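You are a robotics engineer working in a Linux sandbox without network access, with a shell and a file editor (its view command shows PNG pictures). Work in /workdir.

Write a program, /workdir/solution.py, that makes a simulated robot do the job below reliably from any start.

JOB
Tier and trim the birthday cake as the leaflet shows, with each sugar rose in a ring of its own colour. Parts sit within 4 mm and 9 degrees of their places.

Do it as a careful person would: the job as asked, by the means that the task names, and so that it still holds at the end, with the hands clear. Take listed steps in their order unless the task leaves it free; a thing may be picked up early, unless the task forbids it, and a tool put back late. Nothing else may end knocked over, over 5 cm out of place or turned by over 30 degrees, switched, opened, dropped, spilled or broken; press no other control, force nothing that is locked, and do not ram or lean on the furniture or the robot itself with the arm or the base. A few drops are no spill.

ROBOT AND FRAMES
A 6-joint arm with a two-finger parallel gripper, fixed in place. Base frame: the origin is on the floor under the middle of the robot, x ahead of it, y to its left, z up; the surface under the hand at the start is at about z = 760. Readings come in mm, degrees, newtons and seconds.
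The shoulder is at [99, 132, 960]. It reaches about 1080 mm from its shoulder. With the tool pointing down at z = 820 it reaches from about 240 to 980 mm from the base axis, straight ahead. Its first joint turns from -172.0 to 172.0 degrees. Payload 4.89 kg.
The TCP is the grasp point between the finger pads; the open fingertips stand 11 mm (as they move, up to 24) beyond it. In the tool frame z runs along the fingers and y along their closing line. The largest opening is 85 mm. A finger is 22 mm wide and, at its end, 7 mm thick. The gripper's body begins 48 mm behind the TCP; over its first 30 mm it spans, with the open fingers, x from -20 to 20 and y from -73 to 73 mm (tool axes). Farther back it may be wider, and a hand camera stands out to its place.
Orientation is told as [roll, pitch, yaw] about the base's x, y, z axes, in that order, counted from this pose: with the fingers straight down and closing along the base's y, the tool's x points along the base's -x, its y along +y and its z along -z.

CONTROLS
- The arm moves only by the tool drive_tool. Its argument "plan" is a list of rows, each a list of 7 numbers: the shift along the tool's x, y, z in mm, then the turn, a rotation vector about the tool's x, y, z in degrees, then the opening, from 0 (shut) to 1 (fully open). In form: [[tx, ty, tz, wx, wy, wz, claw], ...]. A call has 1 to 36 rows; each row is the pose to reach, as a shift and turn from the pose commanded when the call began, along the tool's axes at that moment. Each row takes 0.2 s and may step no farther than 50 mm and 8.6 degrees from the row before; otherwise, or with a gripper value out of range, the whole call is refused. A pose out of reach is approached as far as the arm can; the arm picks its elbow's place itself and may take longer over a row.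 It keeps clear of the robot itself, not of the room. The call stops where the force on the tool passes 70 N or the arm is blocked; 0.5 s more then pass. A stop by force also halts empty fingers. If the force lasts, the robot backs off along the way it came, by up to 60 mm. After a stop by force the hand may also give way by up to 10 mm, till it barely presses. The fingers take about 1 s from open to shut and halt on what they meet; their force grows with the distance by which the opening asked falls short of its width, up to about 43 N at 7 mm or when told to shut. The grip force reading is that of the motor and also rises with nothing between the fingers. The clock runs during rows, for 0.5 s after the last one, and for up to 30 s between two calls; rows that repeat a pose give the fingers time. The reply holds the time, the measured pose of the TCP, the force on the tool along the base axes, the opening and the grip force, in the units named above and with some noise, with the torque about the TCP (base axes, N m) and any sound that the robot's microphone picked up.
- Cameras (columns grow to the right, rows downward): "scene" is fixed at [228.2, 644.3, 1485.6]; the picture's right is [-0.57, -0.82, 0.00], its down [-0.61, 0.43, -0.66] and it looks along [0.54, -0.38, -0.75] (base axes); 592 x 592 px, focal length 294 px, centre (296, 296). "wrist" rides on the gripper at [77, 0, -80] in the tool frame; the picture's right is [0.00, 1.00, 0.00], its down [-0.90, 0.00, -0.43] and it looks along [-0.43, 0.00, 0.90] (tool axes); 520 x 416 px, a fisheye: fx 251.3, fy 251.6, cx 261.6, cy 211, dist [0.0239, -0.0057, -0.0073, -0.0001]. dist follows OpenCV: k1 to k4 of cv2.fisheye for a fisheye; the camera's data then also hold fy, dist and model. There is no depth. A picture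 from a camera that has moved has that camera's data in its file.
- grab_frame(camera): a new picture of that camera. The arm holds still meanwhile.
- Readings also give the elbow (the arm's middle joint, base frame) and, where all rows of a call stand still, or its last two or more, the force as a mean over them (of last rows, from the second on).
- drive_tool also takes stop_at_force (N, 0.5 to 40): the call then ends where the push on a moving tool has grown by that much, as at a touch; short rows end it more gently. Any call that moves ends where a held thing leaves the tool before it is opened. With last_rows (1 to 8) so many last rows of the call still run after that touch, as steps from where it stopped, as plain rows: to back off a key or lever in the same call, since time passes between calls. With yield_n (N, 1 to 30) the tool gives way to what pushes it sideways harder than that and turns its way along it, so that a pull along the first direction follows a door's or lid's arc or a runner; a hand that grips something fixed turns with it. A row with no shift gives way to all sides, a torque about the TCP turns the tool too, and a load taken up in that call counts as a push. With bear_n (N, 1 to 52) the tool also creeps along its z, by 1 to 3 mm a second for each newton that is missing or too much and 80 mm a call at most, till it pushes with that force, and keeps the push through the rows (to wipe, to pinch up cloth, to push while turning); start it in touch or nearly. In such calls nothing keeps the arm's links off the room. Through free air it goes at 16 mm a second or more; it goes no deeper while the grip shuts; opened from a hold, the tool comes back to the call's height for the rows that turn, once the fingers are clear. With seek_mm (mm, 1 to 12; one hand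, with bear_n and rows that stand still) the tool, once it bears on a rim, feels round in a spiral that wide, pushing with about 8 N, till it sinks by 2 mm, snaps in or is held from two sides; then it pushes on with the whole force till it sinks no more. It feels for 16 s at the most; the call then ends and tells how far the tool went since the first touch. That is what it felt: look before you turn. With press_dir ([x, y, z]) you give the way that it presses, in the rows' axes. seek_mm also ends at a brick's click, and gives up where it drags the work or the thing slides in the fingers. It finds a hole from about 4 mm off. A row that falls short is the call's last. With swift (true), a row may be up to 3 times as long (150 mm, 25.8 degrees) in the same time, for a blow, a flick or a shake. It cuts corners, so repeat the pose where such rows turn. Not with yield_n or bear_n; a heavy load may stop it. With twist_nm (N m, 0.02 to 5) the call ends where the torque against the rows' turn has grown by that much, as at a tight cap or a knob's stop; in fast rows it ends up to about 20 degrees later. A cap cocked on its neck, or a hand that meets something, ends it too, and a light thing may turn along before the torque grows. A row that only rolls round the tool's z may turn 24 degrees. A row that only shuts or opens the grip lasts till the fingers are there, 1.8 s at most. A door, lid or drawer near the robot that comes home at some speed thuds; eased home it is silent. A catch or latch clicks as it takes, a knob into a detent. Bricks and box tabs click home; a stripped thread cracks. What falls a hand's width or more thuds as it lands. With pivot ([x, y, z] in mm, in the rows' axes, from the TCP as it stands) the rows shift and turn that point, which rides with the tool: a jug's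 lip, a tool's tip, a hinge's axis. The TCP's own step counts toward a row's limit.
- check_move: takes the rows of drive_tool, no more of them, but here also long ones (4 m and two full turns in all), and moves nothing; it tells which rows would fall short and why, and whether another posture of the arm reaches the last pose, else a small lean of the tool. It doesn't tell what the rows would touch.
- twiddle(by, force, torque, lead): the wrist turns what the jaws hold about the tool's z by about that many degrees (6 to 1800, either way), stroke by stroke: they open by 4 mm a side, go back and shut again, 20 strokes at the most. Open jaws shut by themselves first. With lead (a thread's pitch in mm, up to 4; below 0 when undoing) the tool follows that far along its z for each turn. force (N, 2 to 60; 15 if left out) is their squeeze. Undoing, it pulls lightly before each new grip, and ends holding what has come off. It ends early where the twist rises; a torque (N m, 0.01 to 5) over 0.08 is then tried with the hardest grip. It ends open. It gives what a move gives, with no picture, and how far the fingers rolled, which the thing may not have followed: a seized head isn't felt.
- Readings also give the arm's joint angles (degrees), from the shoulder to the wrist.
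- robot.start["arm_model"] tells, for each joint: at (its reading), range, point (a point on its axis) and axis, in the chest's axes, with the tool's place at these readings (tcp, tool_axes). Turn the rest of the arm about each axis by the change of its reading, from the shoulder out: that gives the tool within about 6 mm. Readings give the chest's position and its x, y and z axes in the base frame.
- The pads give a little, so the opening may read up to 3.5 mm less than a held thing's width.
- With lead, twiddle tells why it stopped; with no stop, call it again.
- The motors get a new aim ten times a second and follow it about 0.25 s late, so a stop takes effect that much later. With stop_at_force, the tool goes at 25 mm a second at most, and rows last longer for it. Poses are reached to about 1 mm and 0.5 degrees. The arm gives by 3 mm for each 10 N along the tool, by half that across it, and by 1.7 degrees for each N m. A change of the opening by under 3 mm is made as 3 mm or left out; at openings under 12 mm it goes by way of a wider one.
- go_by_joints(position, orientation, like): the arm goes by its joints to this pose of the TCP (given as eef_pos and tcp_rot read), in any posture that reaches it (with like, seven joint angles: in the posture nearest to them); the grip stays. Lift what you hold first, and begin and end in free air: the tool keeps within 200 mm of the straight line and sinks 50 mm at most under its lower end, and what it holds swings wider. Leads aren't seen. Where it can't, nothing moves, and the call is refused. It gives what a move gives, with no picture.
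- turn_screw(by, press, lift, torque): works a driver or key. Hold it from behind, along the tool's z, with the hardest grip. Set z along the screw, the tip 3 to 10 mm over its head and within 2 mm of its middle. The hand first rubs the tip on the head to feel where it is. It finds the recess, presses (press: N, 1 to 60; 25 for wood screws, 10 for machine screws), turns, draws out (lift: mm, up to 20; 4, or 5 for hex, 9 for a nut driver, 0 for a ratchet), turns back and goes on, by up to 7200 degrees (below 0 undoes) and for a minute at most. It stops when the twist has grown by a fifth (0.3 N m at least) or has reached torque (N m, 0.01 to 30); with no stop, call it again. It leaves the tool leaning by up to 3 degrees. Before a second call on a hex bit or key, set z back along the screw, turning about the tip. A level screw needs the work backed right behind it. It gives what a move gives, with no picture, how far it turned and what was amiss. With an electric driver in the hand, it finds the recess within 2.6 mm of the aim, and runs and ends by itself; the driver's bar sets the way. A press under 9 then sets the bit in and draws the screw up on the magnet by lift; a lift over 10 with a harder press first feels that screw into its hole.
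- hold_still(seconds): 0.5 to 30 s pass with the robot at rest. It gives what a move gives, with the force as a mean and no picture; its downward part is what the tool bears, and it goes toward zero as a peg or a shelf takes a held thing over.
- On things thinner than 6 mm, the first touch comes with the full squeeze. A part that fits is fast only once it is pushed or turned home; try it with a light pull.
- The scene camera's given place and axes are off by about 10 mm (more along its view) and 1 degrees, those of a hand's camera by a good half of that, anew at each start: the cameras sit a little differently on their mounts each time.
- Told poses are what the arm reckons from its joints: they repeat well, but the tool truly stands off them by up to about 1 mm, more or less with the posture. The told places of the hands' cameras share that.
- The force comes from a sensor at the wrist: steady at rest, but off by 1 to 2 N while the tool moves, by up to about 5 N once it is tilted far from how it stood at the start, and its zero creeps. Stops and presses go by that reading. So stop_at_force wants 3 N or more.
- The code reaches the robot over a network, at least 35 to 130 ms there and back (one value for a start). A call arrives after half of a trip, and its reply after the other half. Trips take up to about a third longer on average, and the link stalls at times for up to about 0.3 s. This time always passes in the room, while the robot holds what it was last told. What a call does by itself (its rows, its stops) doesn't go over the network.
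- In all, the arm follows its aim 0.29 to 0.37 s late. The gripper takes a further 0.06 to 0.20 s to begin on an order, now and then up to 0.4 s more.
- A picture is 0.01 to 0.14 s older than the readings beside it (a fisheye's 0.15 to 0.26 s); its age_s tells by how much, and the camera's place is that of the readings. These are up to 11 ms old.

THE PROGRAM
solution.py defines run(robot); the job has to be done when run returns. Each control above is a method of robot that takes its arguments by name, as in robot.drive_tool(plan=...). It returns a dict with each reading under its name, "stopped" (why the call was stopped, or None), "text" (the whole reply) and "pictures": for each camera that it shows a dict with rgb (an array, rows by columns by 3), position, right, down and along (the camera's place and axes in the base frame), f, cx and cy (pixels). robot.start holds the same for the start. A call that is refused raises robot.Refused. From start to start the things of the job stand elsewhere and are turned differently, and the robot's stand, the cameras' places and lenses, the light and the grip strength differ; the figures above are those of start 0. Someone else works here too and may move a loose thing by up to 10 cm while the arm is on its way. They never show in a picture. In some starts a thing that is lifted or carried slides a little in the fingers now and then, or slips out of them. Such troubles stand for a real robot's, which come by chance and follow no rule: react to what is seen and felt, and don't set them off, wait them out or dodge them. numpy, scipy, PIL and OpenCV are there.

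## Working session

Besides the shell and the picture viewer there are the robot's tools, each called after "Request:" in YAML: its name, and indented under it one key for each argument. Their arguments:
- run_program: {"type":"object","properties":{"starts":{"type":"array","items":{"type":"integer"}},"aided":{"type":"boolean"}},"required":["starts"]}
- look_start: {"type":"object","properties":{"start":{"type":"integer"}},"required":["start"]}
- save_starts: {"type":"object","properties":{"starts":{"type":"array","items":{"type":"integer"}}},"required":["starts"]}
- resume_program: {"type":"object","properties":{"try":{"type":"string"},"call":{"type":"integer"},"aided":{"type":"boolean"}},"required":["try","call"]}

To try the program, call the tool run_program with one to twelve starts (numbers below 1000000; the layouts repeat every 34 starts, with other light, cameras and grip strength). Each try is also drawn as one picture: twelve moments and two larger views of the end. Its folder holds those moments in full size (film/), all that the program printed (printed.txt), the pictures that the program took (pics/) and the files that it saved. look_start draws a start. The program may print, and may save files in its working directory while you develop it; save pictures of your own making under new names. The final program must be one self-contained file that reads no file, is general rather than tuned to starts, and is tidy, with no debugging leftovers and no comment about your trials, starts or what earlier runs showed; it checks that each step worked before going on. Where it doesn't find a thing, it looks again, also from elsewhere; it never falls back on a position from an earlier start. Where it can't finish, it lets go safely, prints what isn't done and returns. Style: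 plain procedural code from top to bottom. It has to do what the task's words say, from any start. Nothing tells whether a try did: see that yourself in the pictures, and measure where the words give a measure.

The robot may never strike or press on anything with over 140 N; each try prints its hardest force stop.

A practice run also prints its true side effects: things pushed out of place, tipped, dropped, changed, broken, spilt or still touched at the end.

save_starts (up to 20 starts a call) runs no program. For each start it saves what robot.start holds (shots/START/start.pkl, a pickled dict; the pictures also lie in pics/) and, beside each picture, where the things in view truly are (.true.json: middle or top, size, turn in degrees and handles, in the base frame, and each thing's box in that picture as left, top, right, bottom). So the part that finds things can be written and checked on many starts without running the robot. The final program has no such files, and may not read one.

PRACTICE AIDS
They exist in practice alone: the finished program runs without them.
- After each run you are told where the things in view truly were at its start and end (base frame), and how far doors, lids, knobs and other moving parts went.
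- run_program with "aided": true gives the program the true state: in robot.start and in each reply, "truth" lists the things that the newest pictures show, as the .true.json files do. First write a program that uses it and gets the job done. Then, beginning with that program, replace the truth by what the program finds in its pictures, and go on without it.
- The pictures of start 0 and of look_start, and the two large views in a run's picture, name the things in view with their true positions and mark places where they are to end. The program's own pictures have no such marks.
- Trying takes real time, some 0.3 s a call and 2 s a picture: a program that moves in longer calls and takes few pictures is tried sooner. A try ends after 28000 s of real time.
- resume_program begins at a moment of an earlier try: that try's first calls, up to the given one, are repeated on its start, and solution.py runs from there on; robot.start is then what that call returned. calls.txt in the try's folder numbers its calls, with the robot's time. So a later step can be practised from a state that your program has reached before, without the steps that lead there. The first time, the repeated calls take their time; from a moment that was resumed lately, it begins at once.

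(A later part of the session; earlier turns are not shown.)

View /workdir/end_a.png

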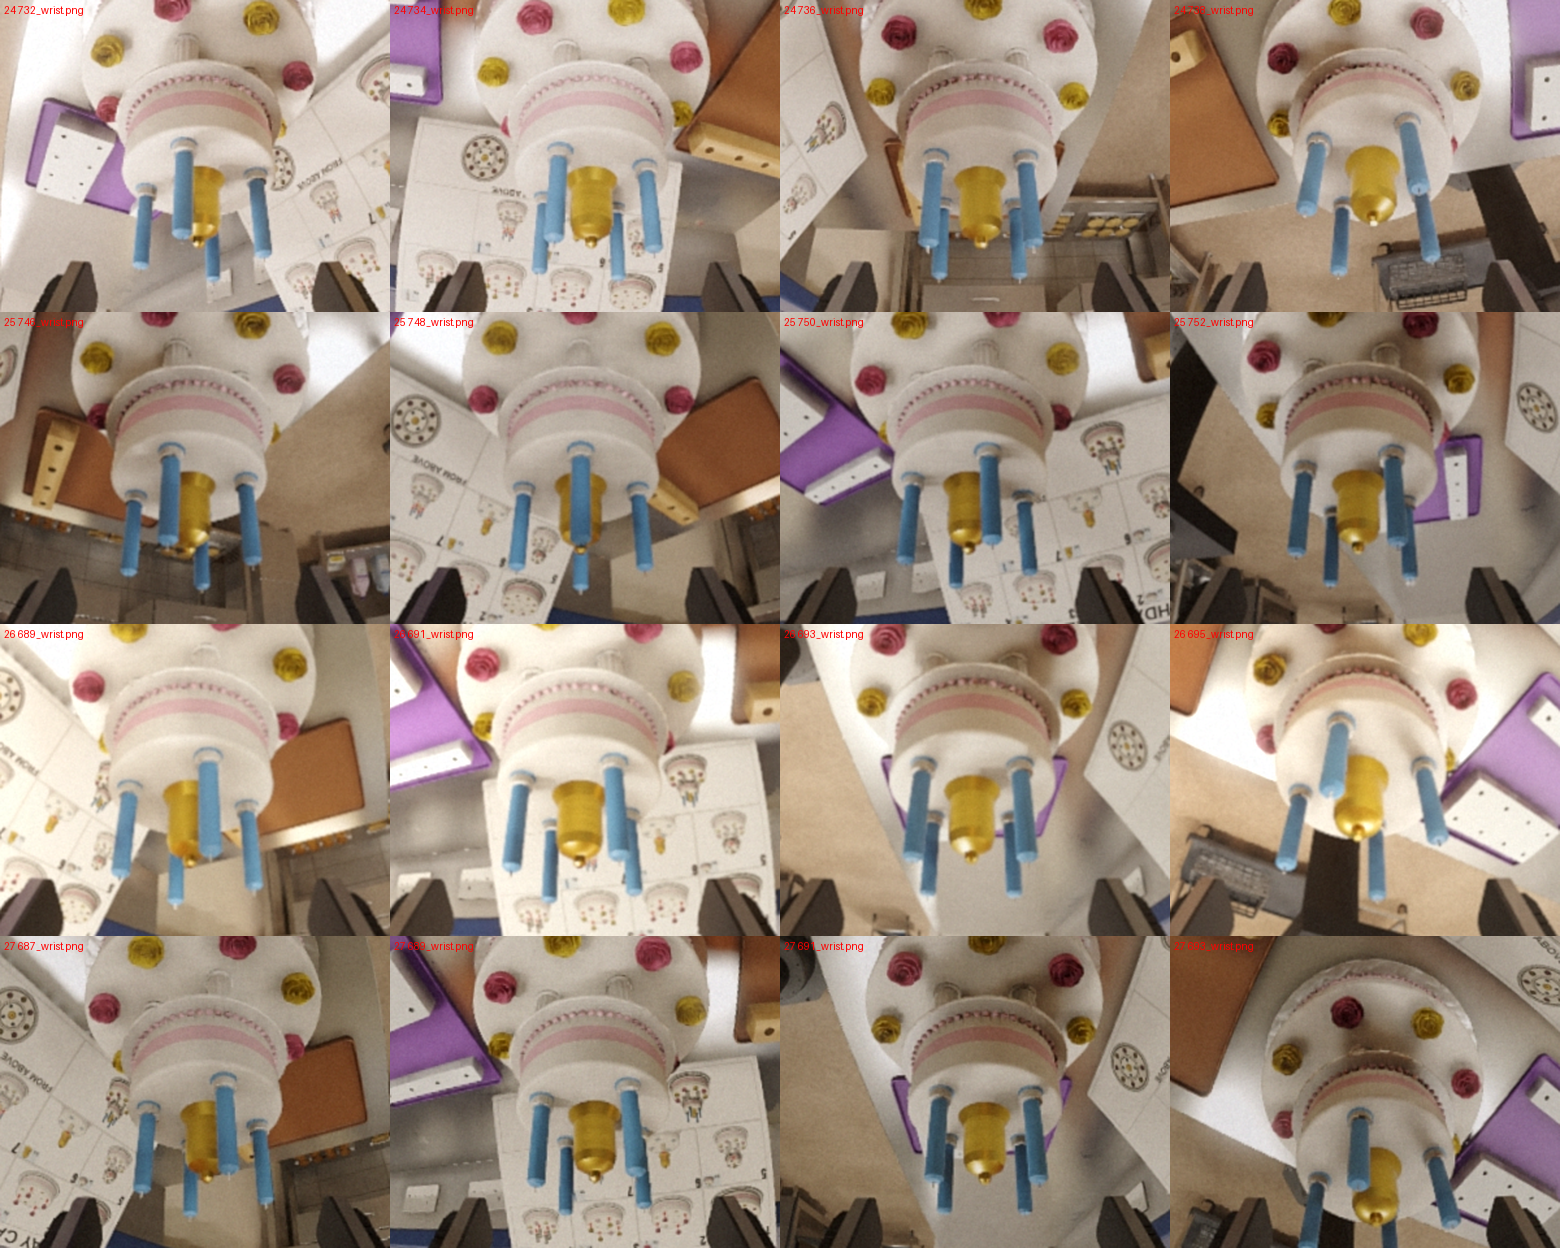

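View /workdir/end_b.png

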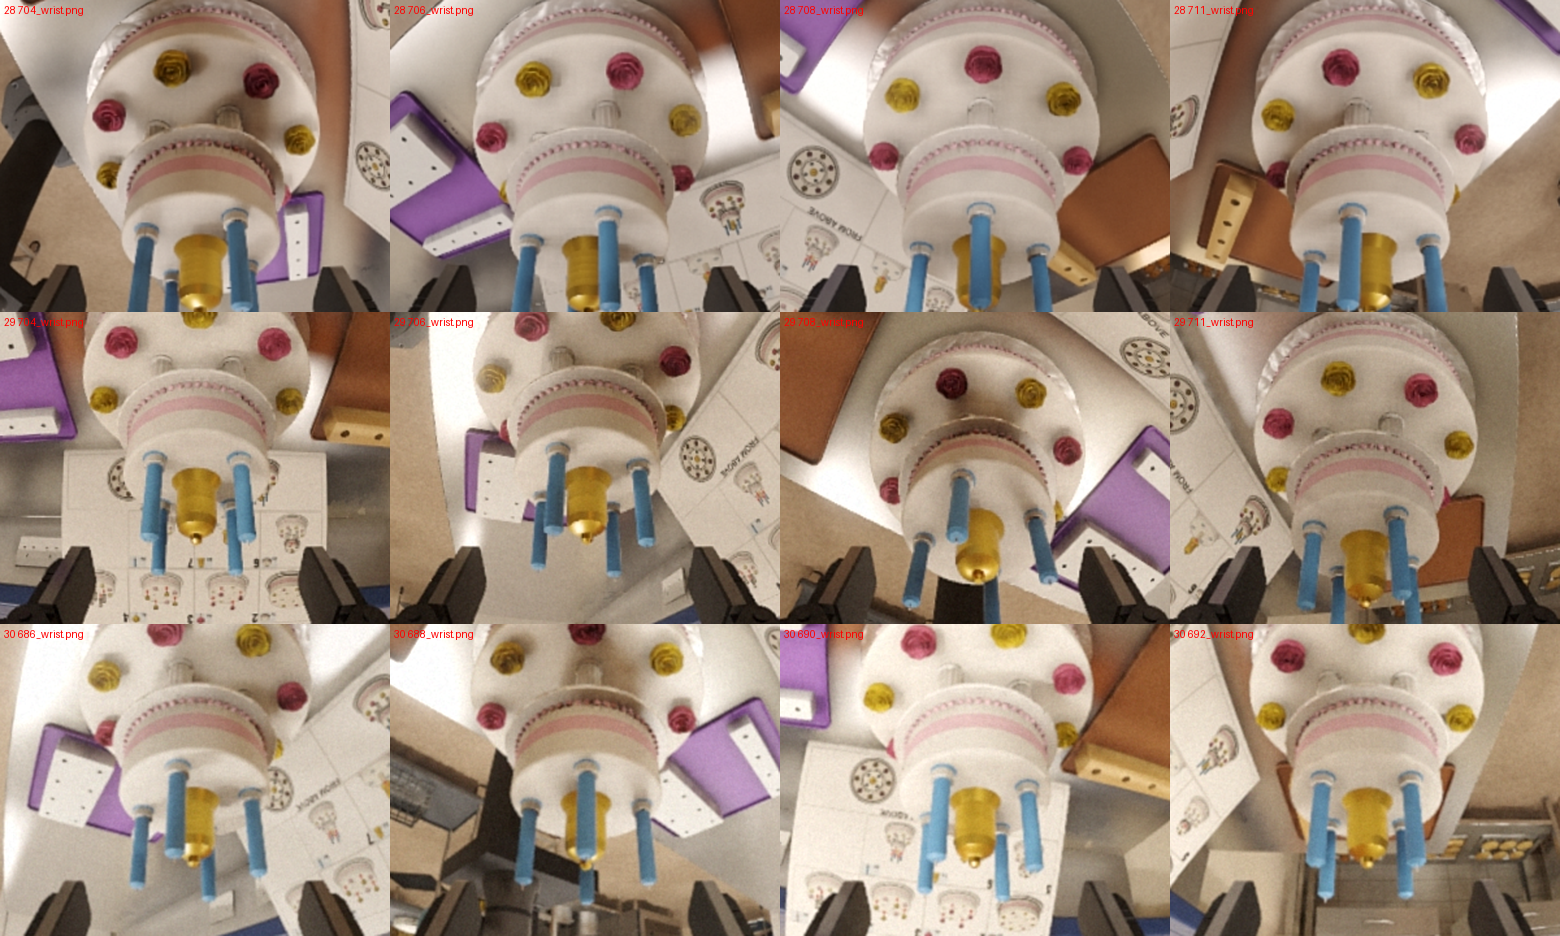

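View /workdir/end_c.png

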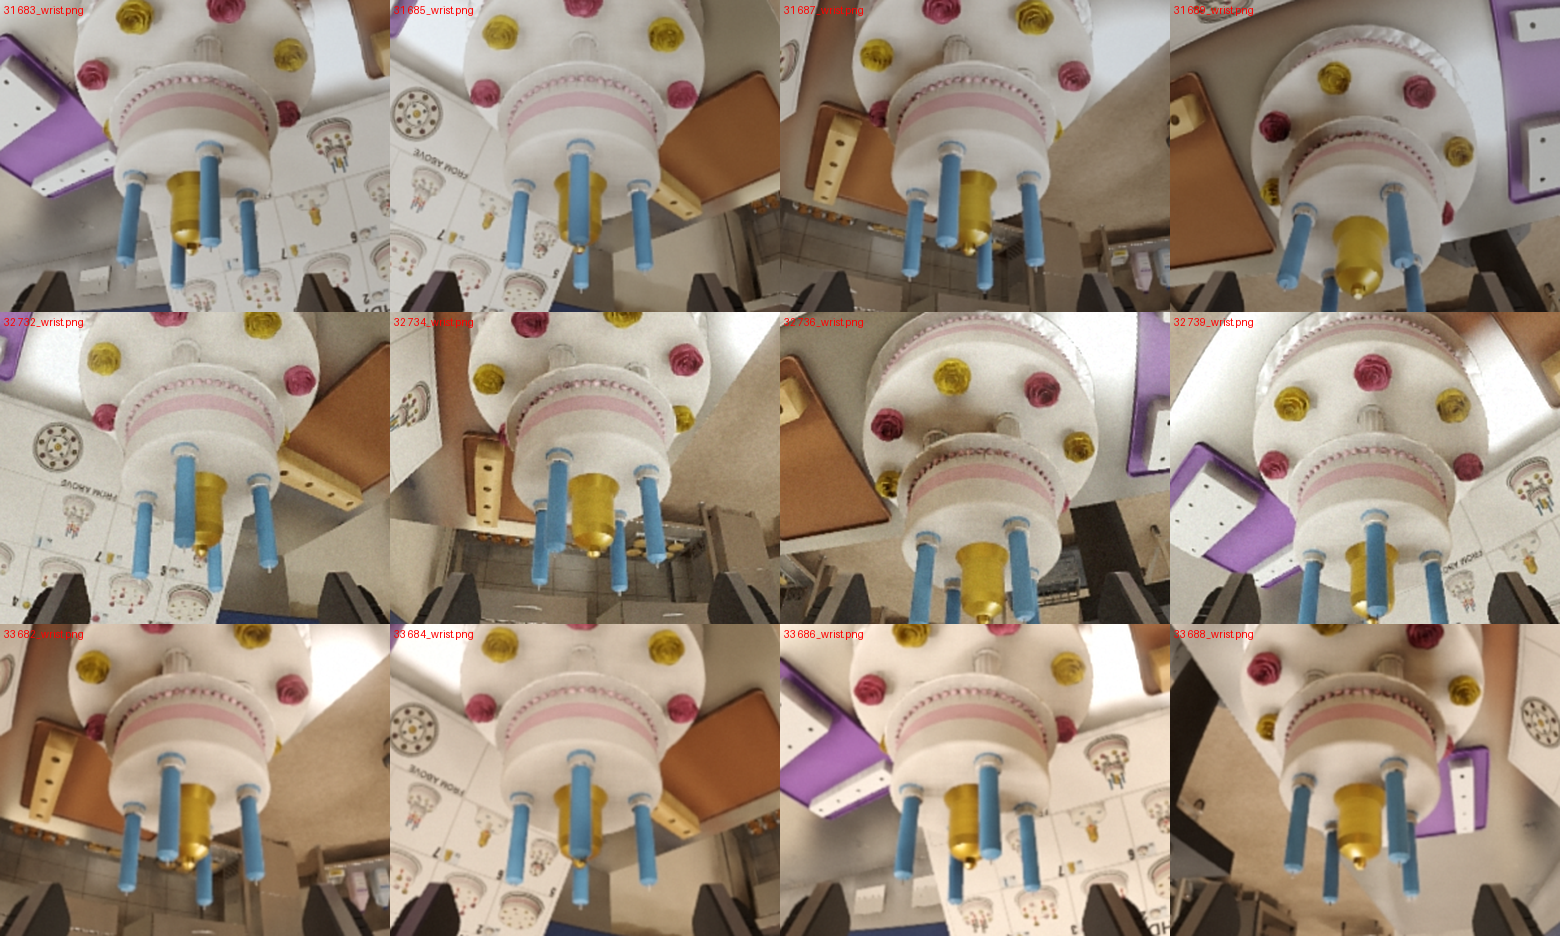

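```bash
cd /workdir && sed -n 1,52p solution.py && sed -n 554,607p solution.py && sed -n 956,972p solution.py && cat runs/043_start24/pics/738_wrist.json && ls runs/043_start24/pics/*.png | head -20
```

```text
"""Tier and trim the birthday cake in the leaflet's order: pink roses, yellow roses,
pillars, top tier, bell, candles.

Lengths are in mm, angles in degrees. A hand pose is [x, y, z, yaw, tilt]: the fingers
always close along a level line, yaw is the way the hand camera faces, and a positive
tilt points the fingers that way, which brings the camera low.
"""
import cv2
import numpy as np
from scipy import ndimage
from scipy.spatial.transform import Rotation

cv2.setNumThreads(1)

UP = np.array([0.0, 0.0, 1.0])
BENCH_TOP = 760.0
FULL_OPEN = 85.0
CAMERA_AT = np.array([77.0, 0.0, -80.0])

# The arm: link lengths and the joint ranges that are used.
UPPER_ARM, FOREARM, WRIST_SIDE, WRIST_LINK, HAND_LENGTH = 425.0, 392.0, 134.0, 100.0, 242.0
JOINT_LOW = np.array([-163.0, -88.0, 11.0, -58.0, 21.0, -171.0])
JOINT_HIGH = np.array([163.0, 108.0, 161.0, 218.0, 159.0, 171.0])

# The two tiers.
CAKE_HEIGHT, CAKE_RADIUS, ROSE_CIRCLE, PILLAR_CIRCLE = 87.0, 110.0, 90.0, 46.0
TIER_HEIGHT, TIER_RADIUS, TIER_PEG, CANDLE_CIRCLE, DOWEL_HEIGHT = 65.0, 55.0, 11.0, 41.1, 30.0
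PILLAR_HEIGHT = 56.0

# Each colour as ranges of (lowest hue, highest hue, least saturation).
COLOURS = {"pink": [(-42, 1, 0.19)], "yellow": [(34, 64, 0.5), (43, 66, 0.24)], "brass": [(-30, 58, 0.45)],
           "blue": [(-168, -141, 0.22)], "purple": [(-105, -62, 0.2)],
           "pink ring": [(-48, 4, 0.11)], "yellow ring": [(38, 70, 0.2)], "blue ring": [(-172, -138, 0.11)]}

# What is known of the robot and the bench; filled in as the job goes on.
now = {}
world = {}


class Trouble(Exception):
    """A step did not work; the message says why."""


class Missing(Trouble):
    """A part is nowhere on the bench."""


class Hidden(Trouble):
    """The hand camera cannot be brought to look at a place."""


# ---------------------------------------------------------------- geometry
def make_part(kind, colour, origin, axis=UP):
    shape = SHAPES[kind]
    pieces = [(colour, lathe(shape["outline"]))]
    if kind == "pillar":
        pieces.append(("hole", lathe([(PILLAR_HEIGHT - 1.4, 5.2)])))
    return dict(kind=kind, colour=colour, origin=np.array(origin, float), middle=shape["middle"],
                axes=np.column_stack([*across(axis), axis]), pieces=pieces)


def middle_of(part):
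    return placed(part, part["middle"] * UP)


def make_cake(origin):
    """The top of the bottom tier: its rings, yellow and pink in turn."""
    rings = [("pink ring" if k % 2 else "yellow ring", lathe([(0, 9.9)], ROSE_CIRCLE * heading(45.0 * k)))
             for k in range(8)]
    return dict(origin=np.array(origin, float), axes=np.eye(3), pieces=rings)


def make_tier(origin):
    """The top of the top tier: its blue rings, which lie in line with its pegs."""
    rings = [("blue ring", lathe([(0, 8.1)], CANDLE_CIRCLE * heading(45.0 + 90 * k))) for k in range(4)]
    return dict(kind="tier", colour="white", origin=np.array(origin, float), middle=0.0, axes=np.eye(3), pieces=rings)


def make_seats():
    """Every place that the leaflet shows, on the bottom tier ("cake") or on the top tier."""
    def seat(kind, colour, base, offset, mark=None):
        marks = [(mark[0], lathe([(0, mark[1])], offset))] if mark else []
        return dict(kind=kind, colour=colour, base=base, offset=offset, marks=marks, filled=False)

    seats = [seat("tier", "white", "cake", (PILLAR_HEIGHT + TIER_HEIGHT - TIER_PEG) * UP),
             seat("bell", "brass", "tier", 0 * UP)]
    for angle in 0.0, 90.0, 180.0, 270.0:
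        straight, slanting = heading(angle), heading(angle + 45)
        seats += [seat("rose", "pink", "cake", ROSE_CIRCLE * slanting, ("pink ring", 9.9)),
                  seat("rose", "yellow", "cake", ROSE_CIRCLE * straight, ("yellow ring", 9.9)),
                  seat("pillar", "pale", "cake", PILLAR_CIRCLE * slanting, ("hole", 6.3)),
                  seat("candle", "blue", "tier", CANDLE_CIRCLE * slanting, ("blue ring", 8.1))]
    return seats


def empty_seats(kind, colour):
    return [seat for seat in world["seats"] if (seat["kind"], seat["colour"]) == (kind, colour) and not seat["filled"]]


def seat_place(seat):
    return placed(world[seat["base"]], seat["offset"])


def seated_part(seat):
    return make_part(seat["kind"], seat["colour"], seat_place(seat))

def find_cake():
    """Look over the bench from high up, in front of the robot and to both sides, for the ring of rings."""
    for angle, radius in (25, 610), (25, 520), (-5, 580), (50, 600), (-35, 580):
        if not move([*(radius * heading(angle)[:2]), BENCH_TOP + 370, angle - 25, -8], settle=3):
            break
        picture = take_picture()
        pixels = picture["rgb"].reshape(-1, 3)
        low, high = np.percentile(pixels.min(1), [90, 96])
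        now["white"] = np.median(pixels[(pixels.min(1) >= low) & (pixels.min(1) <= high)], 0)
        guess = make_cake([*now["position"][:2], BENCH_TOP + CAKE_HEIGHT])
        cake = fit_body(find_pattern([picture], guess, 300, range(-45, 45, 3)), [picture], [5, 5, 10, 0, 0, 2])
        if cake["match"] > 0.7 and len(find_edges(picture, cake, 2)) > 200:
            now["white"] = np.median(sample(picture["rgb"], project(picture, lathe([(0, 68)], cake["origin"]))), 0)
            return cake
    raise Trouble("the bottom tier is not to be seen")


{"position": [835.3, 268.4, 1131.7], "right": [-0.2597, -0.9657, -0.0022], "down": [-0.7053, 0.1881, 0.6835], "along": [-0.6596, 0.179, -0.7299], "f": 251.3, "cx": 261.6, "cy": 211.0, "fy": 251.6, "dist": [0.0239, -0.0057, -0.0073, -0.0001], "model": "fisheye", "age_s": 0.203}runs/043_start24/pics/000_scene.png
runs/043_start24/pics/000_wrist.png
runs/043_start24/pics/002_wrist.png
runs/043_start24/pics/005_wrist.png
runs/043_start24/pics/007_wrist.png
runs/043_start24/pics/010_wrist.png
runs/043_start24/pics/012_wrist.png
runs/043_start24/pics/015_wrist.png
runs/043_start24/pics/017_wrist.png
runs/043_start24/pics/020_wrist.png
runs/043_start24/pics/023_wrist.png
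runs/043_start24/pics/025_wrist.png
runs/043_start24/pics/028_wrist.png
runs/043_start24/pics/030_wrist.png
runs/043_start24/pics/034_wrist.png
runs/043_start24/pics/037_wrist.png
runs/043_start24/pics/039_wrist.png
runs/043_start24/pics/042_wrist.png
runs/043_start24/pics/045_wrist.png
runs/043_start24/pics/060_wrist.png
```

```bash
cd /workdir && sed -n 296,326p solution.py && cat > ringcheck.py <<'E'
import glob,json,numpy as np,cv2
from PIL import Image,ImageDraw
import solution as S
def load(f):
    d=json.load(open(f[:-4]+'.json'))
    for k in('position','right','down','along','dist'): d[k]=np.array(d[k],float)
    d['rgb']=np.array(Image.open(f).convert('RGB'));return d
def proj(p,P):
    q=(P-p['position'])@np.array([p['right'],p['down'],p['along']]).T
    r=np.hypot(q[...,0],q[...,1]);t=np.arctan2(r,q[...,2]);k=p['dist']
    td=t*(1+k[0]*t**2+k[1]*t**4+k[2]*t**6+k[3]*t**8)
    return (p['cx']+p['f']*td*q[...,0]/r).astype('f4'),(p['cy']+p['fy']*td*q[...,1]/r).astype('f4')
def top(p,c,z,n=300,h=125):
    a=np.linspace(h,-h,n);X,Y=np.meshgrid(a+c[0],a+c[1],indexing='ij')
    P=np.stack([X,Y,np.full_like(X,z)],-1);u,v=proj(p,P)
    return cv2.remap(p['rgb'],u,v,cv2.INTER_CUBIC),P
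out=Image.new('RGB',(1500,1200))
for i,s in enumerate(range(24,34)):
    fs=sorted(glob.glob(f'runs/043_start{s}/pics/*_wrist.png'))
    last=[load(f) for f in fs[-4:]]
    A=[];b=[]
    for p in last:
        n=p['right'][:2]/np.linalg.norm(p['right'][:2]);A.append(n);b.append(n@p['position'][:2])
    c=np.linalg.lstsq(np.array(A),np.array(b),rcond=None)[0]
    before,P=top(load(fs[3]),c,847)
    views=[top(p,c,856)[0] for p in last]
    d=P[...,:2]-c;d/=np.linalg.norm(d,axis=-1,keepdims=True)+1e-6
    sc=np.stack([d@((p['position'][:2]-c)/np.linalg.norm(p['position'][:2]-c)) for p in last])
    after=np.take_along_axis(np.stack(views),sc.argmax(0)[None,...,None],0)[0]
    x,y=(i%5)*300,(i//5)*600
    out.paste(Image.fromarray(before),(x,y));out.paste(Image.fromarray(after),(x,y+300))
    ImageDraw.Draw(out).text((x+4,y+4),str(s),fill=(255,0,0))
out.save('rings_before_after.png')
E
python ringcheck.py
```

```text
def take_picture():
    """A picture of the hand camera, with the hand's place beside it."""
    picture = dict(now["robot"].grab_frame(camera="wrist")["pictures"]["wrist"])
    left, _, right = np.linalg.svd(np.column_stack([picture["right"], picture["down"], picture["along"]]))
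    picture.update(told_axes=left @ right, hand=(now["position"], now["axes"]), width=now["width"])
    return picture


def camera_pose(picture, mount=None):
    """The camera's true place and axes: the told ones, corrected by the error of its mount."""
    mount = now["mount"] if mount is None else mount
    told = picture["told_axes"]
    return picture["position"] + told @ mount[:3], told @ cv2.Rodrigues(np.radians(mount[3:]))[0]


def lens_factor(picture, angle):
    k, square = picture["dist"], angle * angle
    return 1 + square * (k[0] + square * (k[1] + square * (k[2] + square * k[3])))


def project(picture, points, mount=None):
    origin, axes = camera_pose(picture, mount)
    local = (points - origin) @ axes
    flat = np.maximum(np.hypot(local[..., 0], local[..., 1]), 1e-9)
    angle = np.minimum(np.arctan2(flat, local[..., 2]), 1.6)
    scale = angle * lens_factor(picture, angle) / flat
    return np.stack([picture["cx"] + picture["f"] * scale * local[..., 0],
                     picture["cy"] + picture["fy"] * scale * local[..., 1]], -1)


def sample(image, pixels):
```

View /workdir/rings_before_after.png

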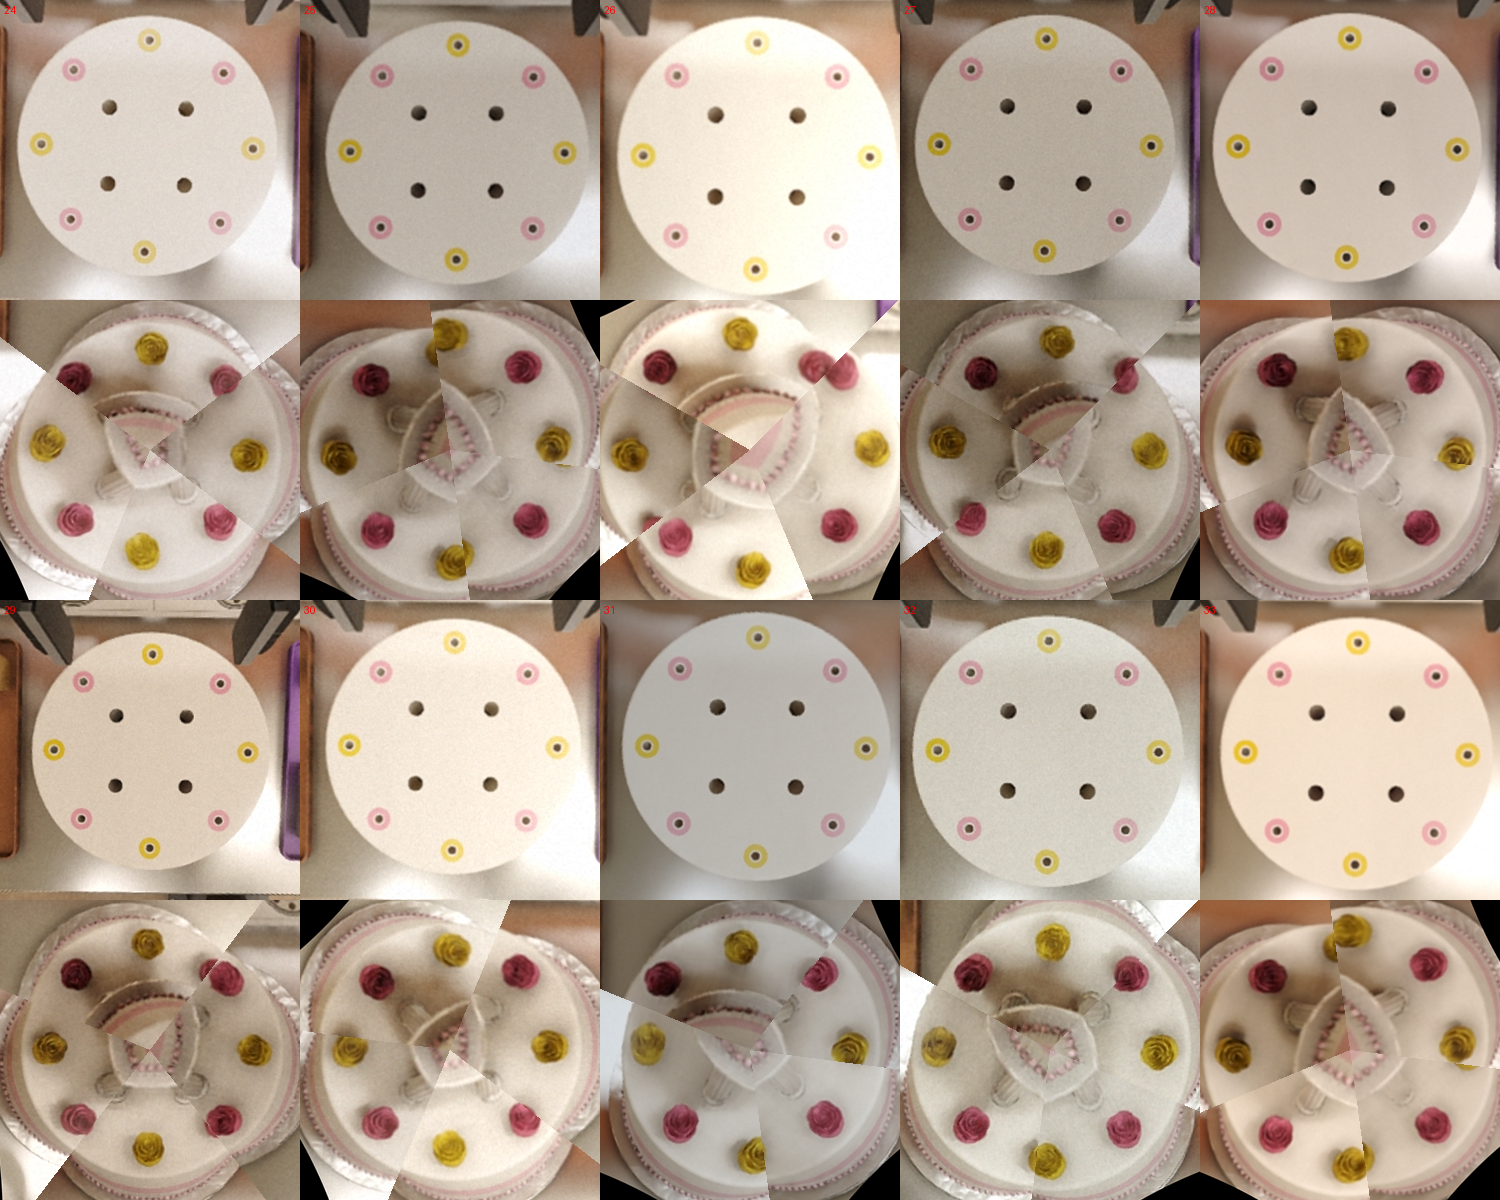

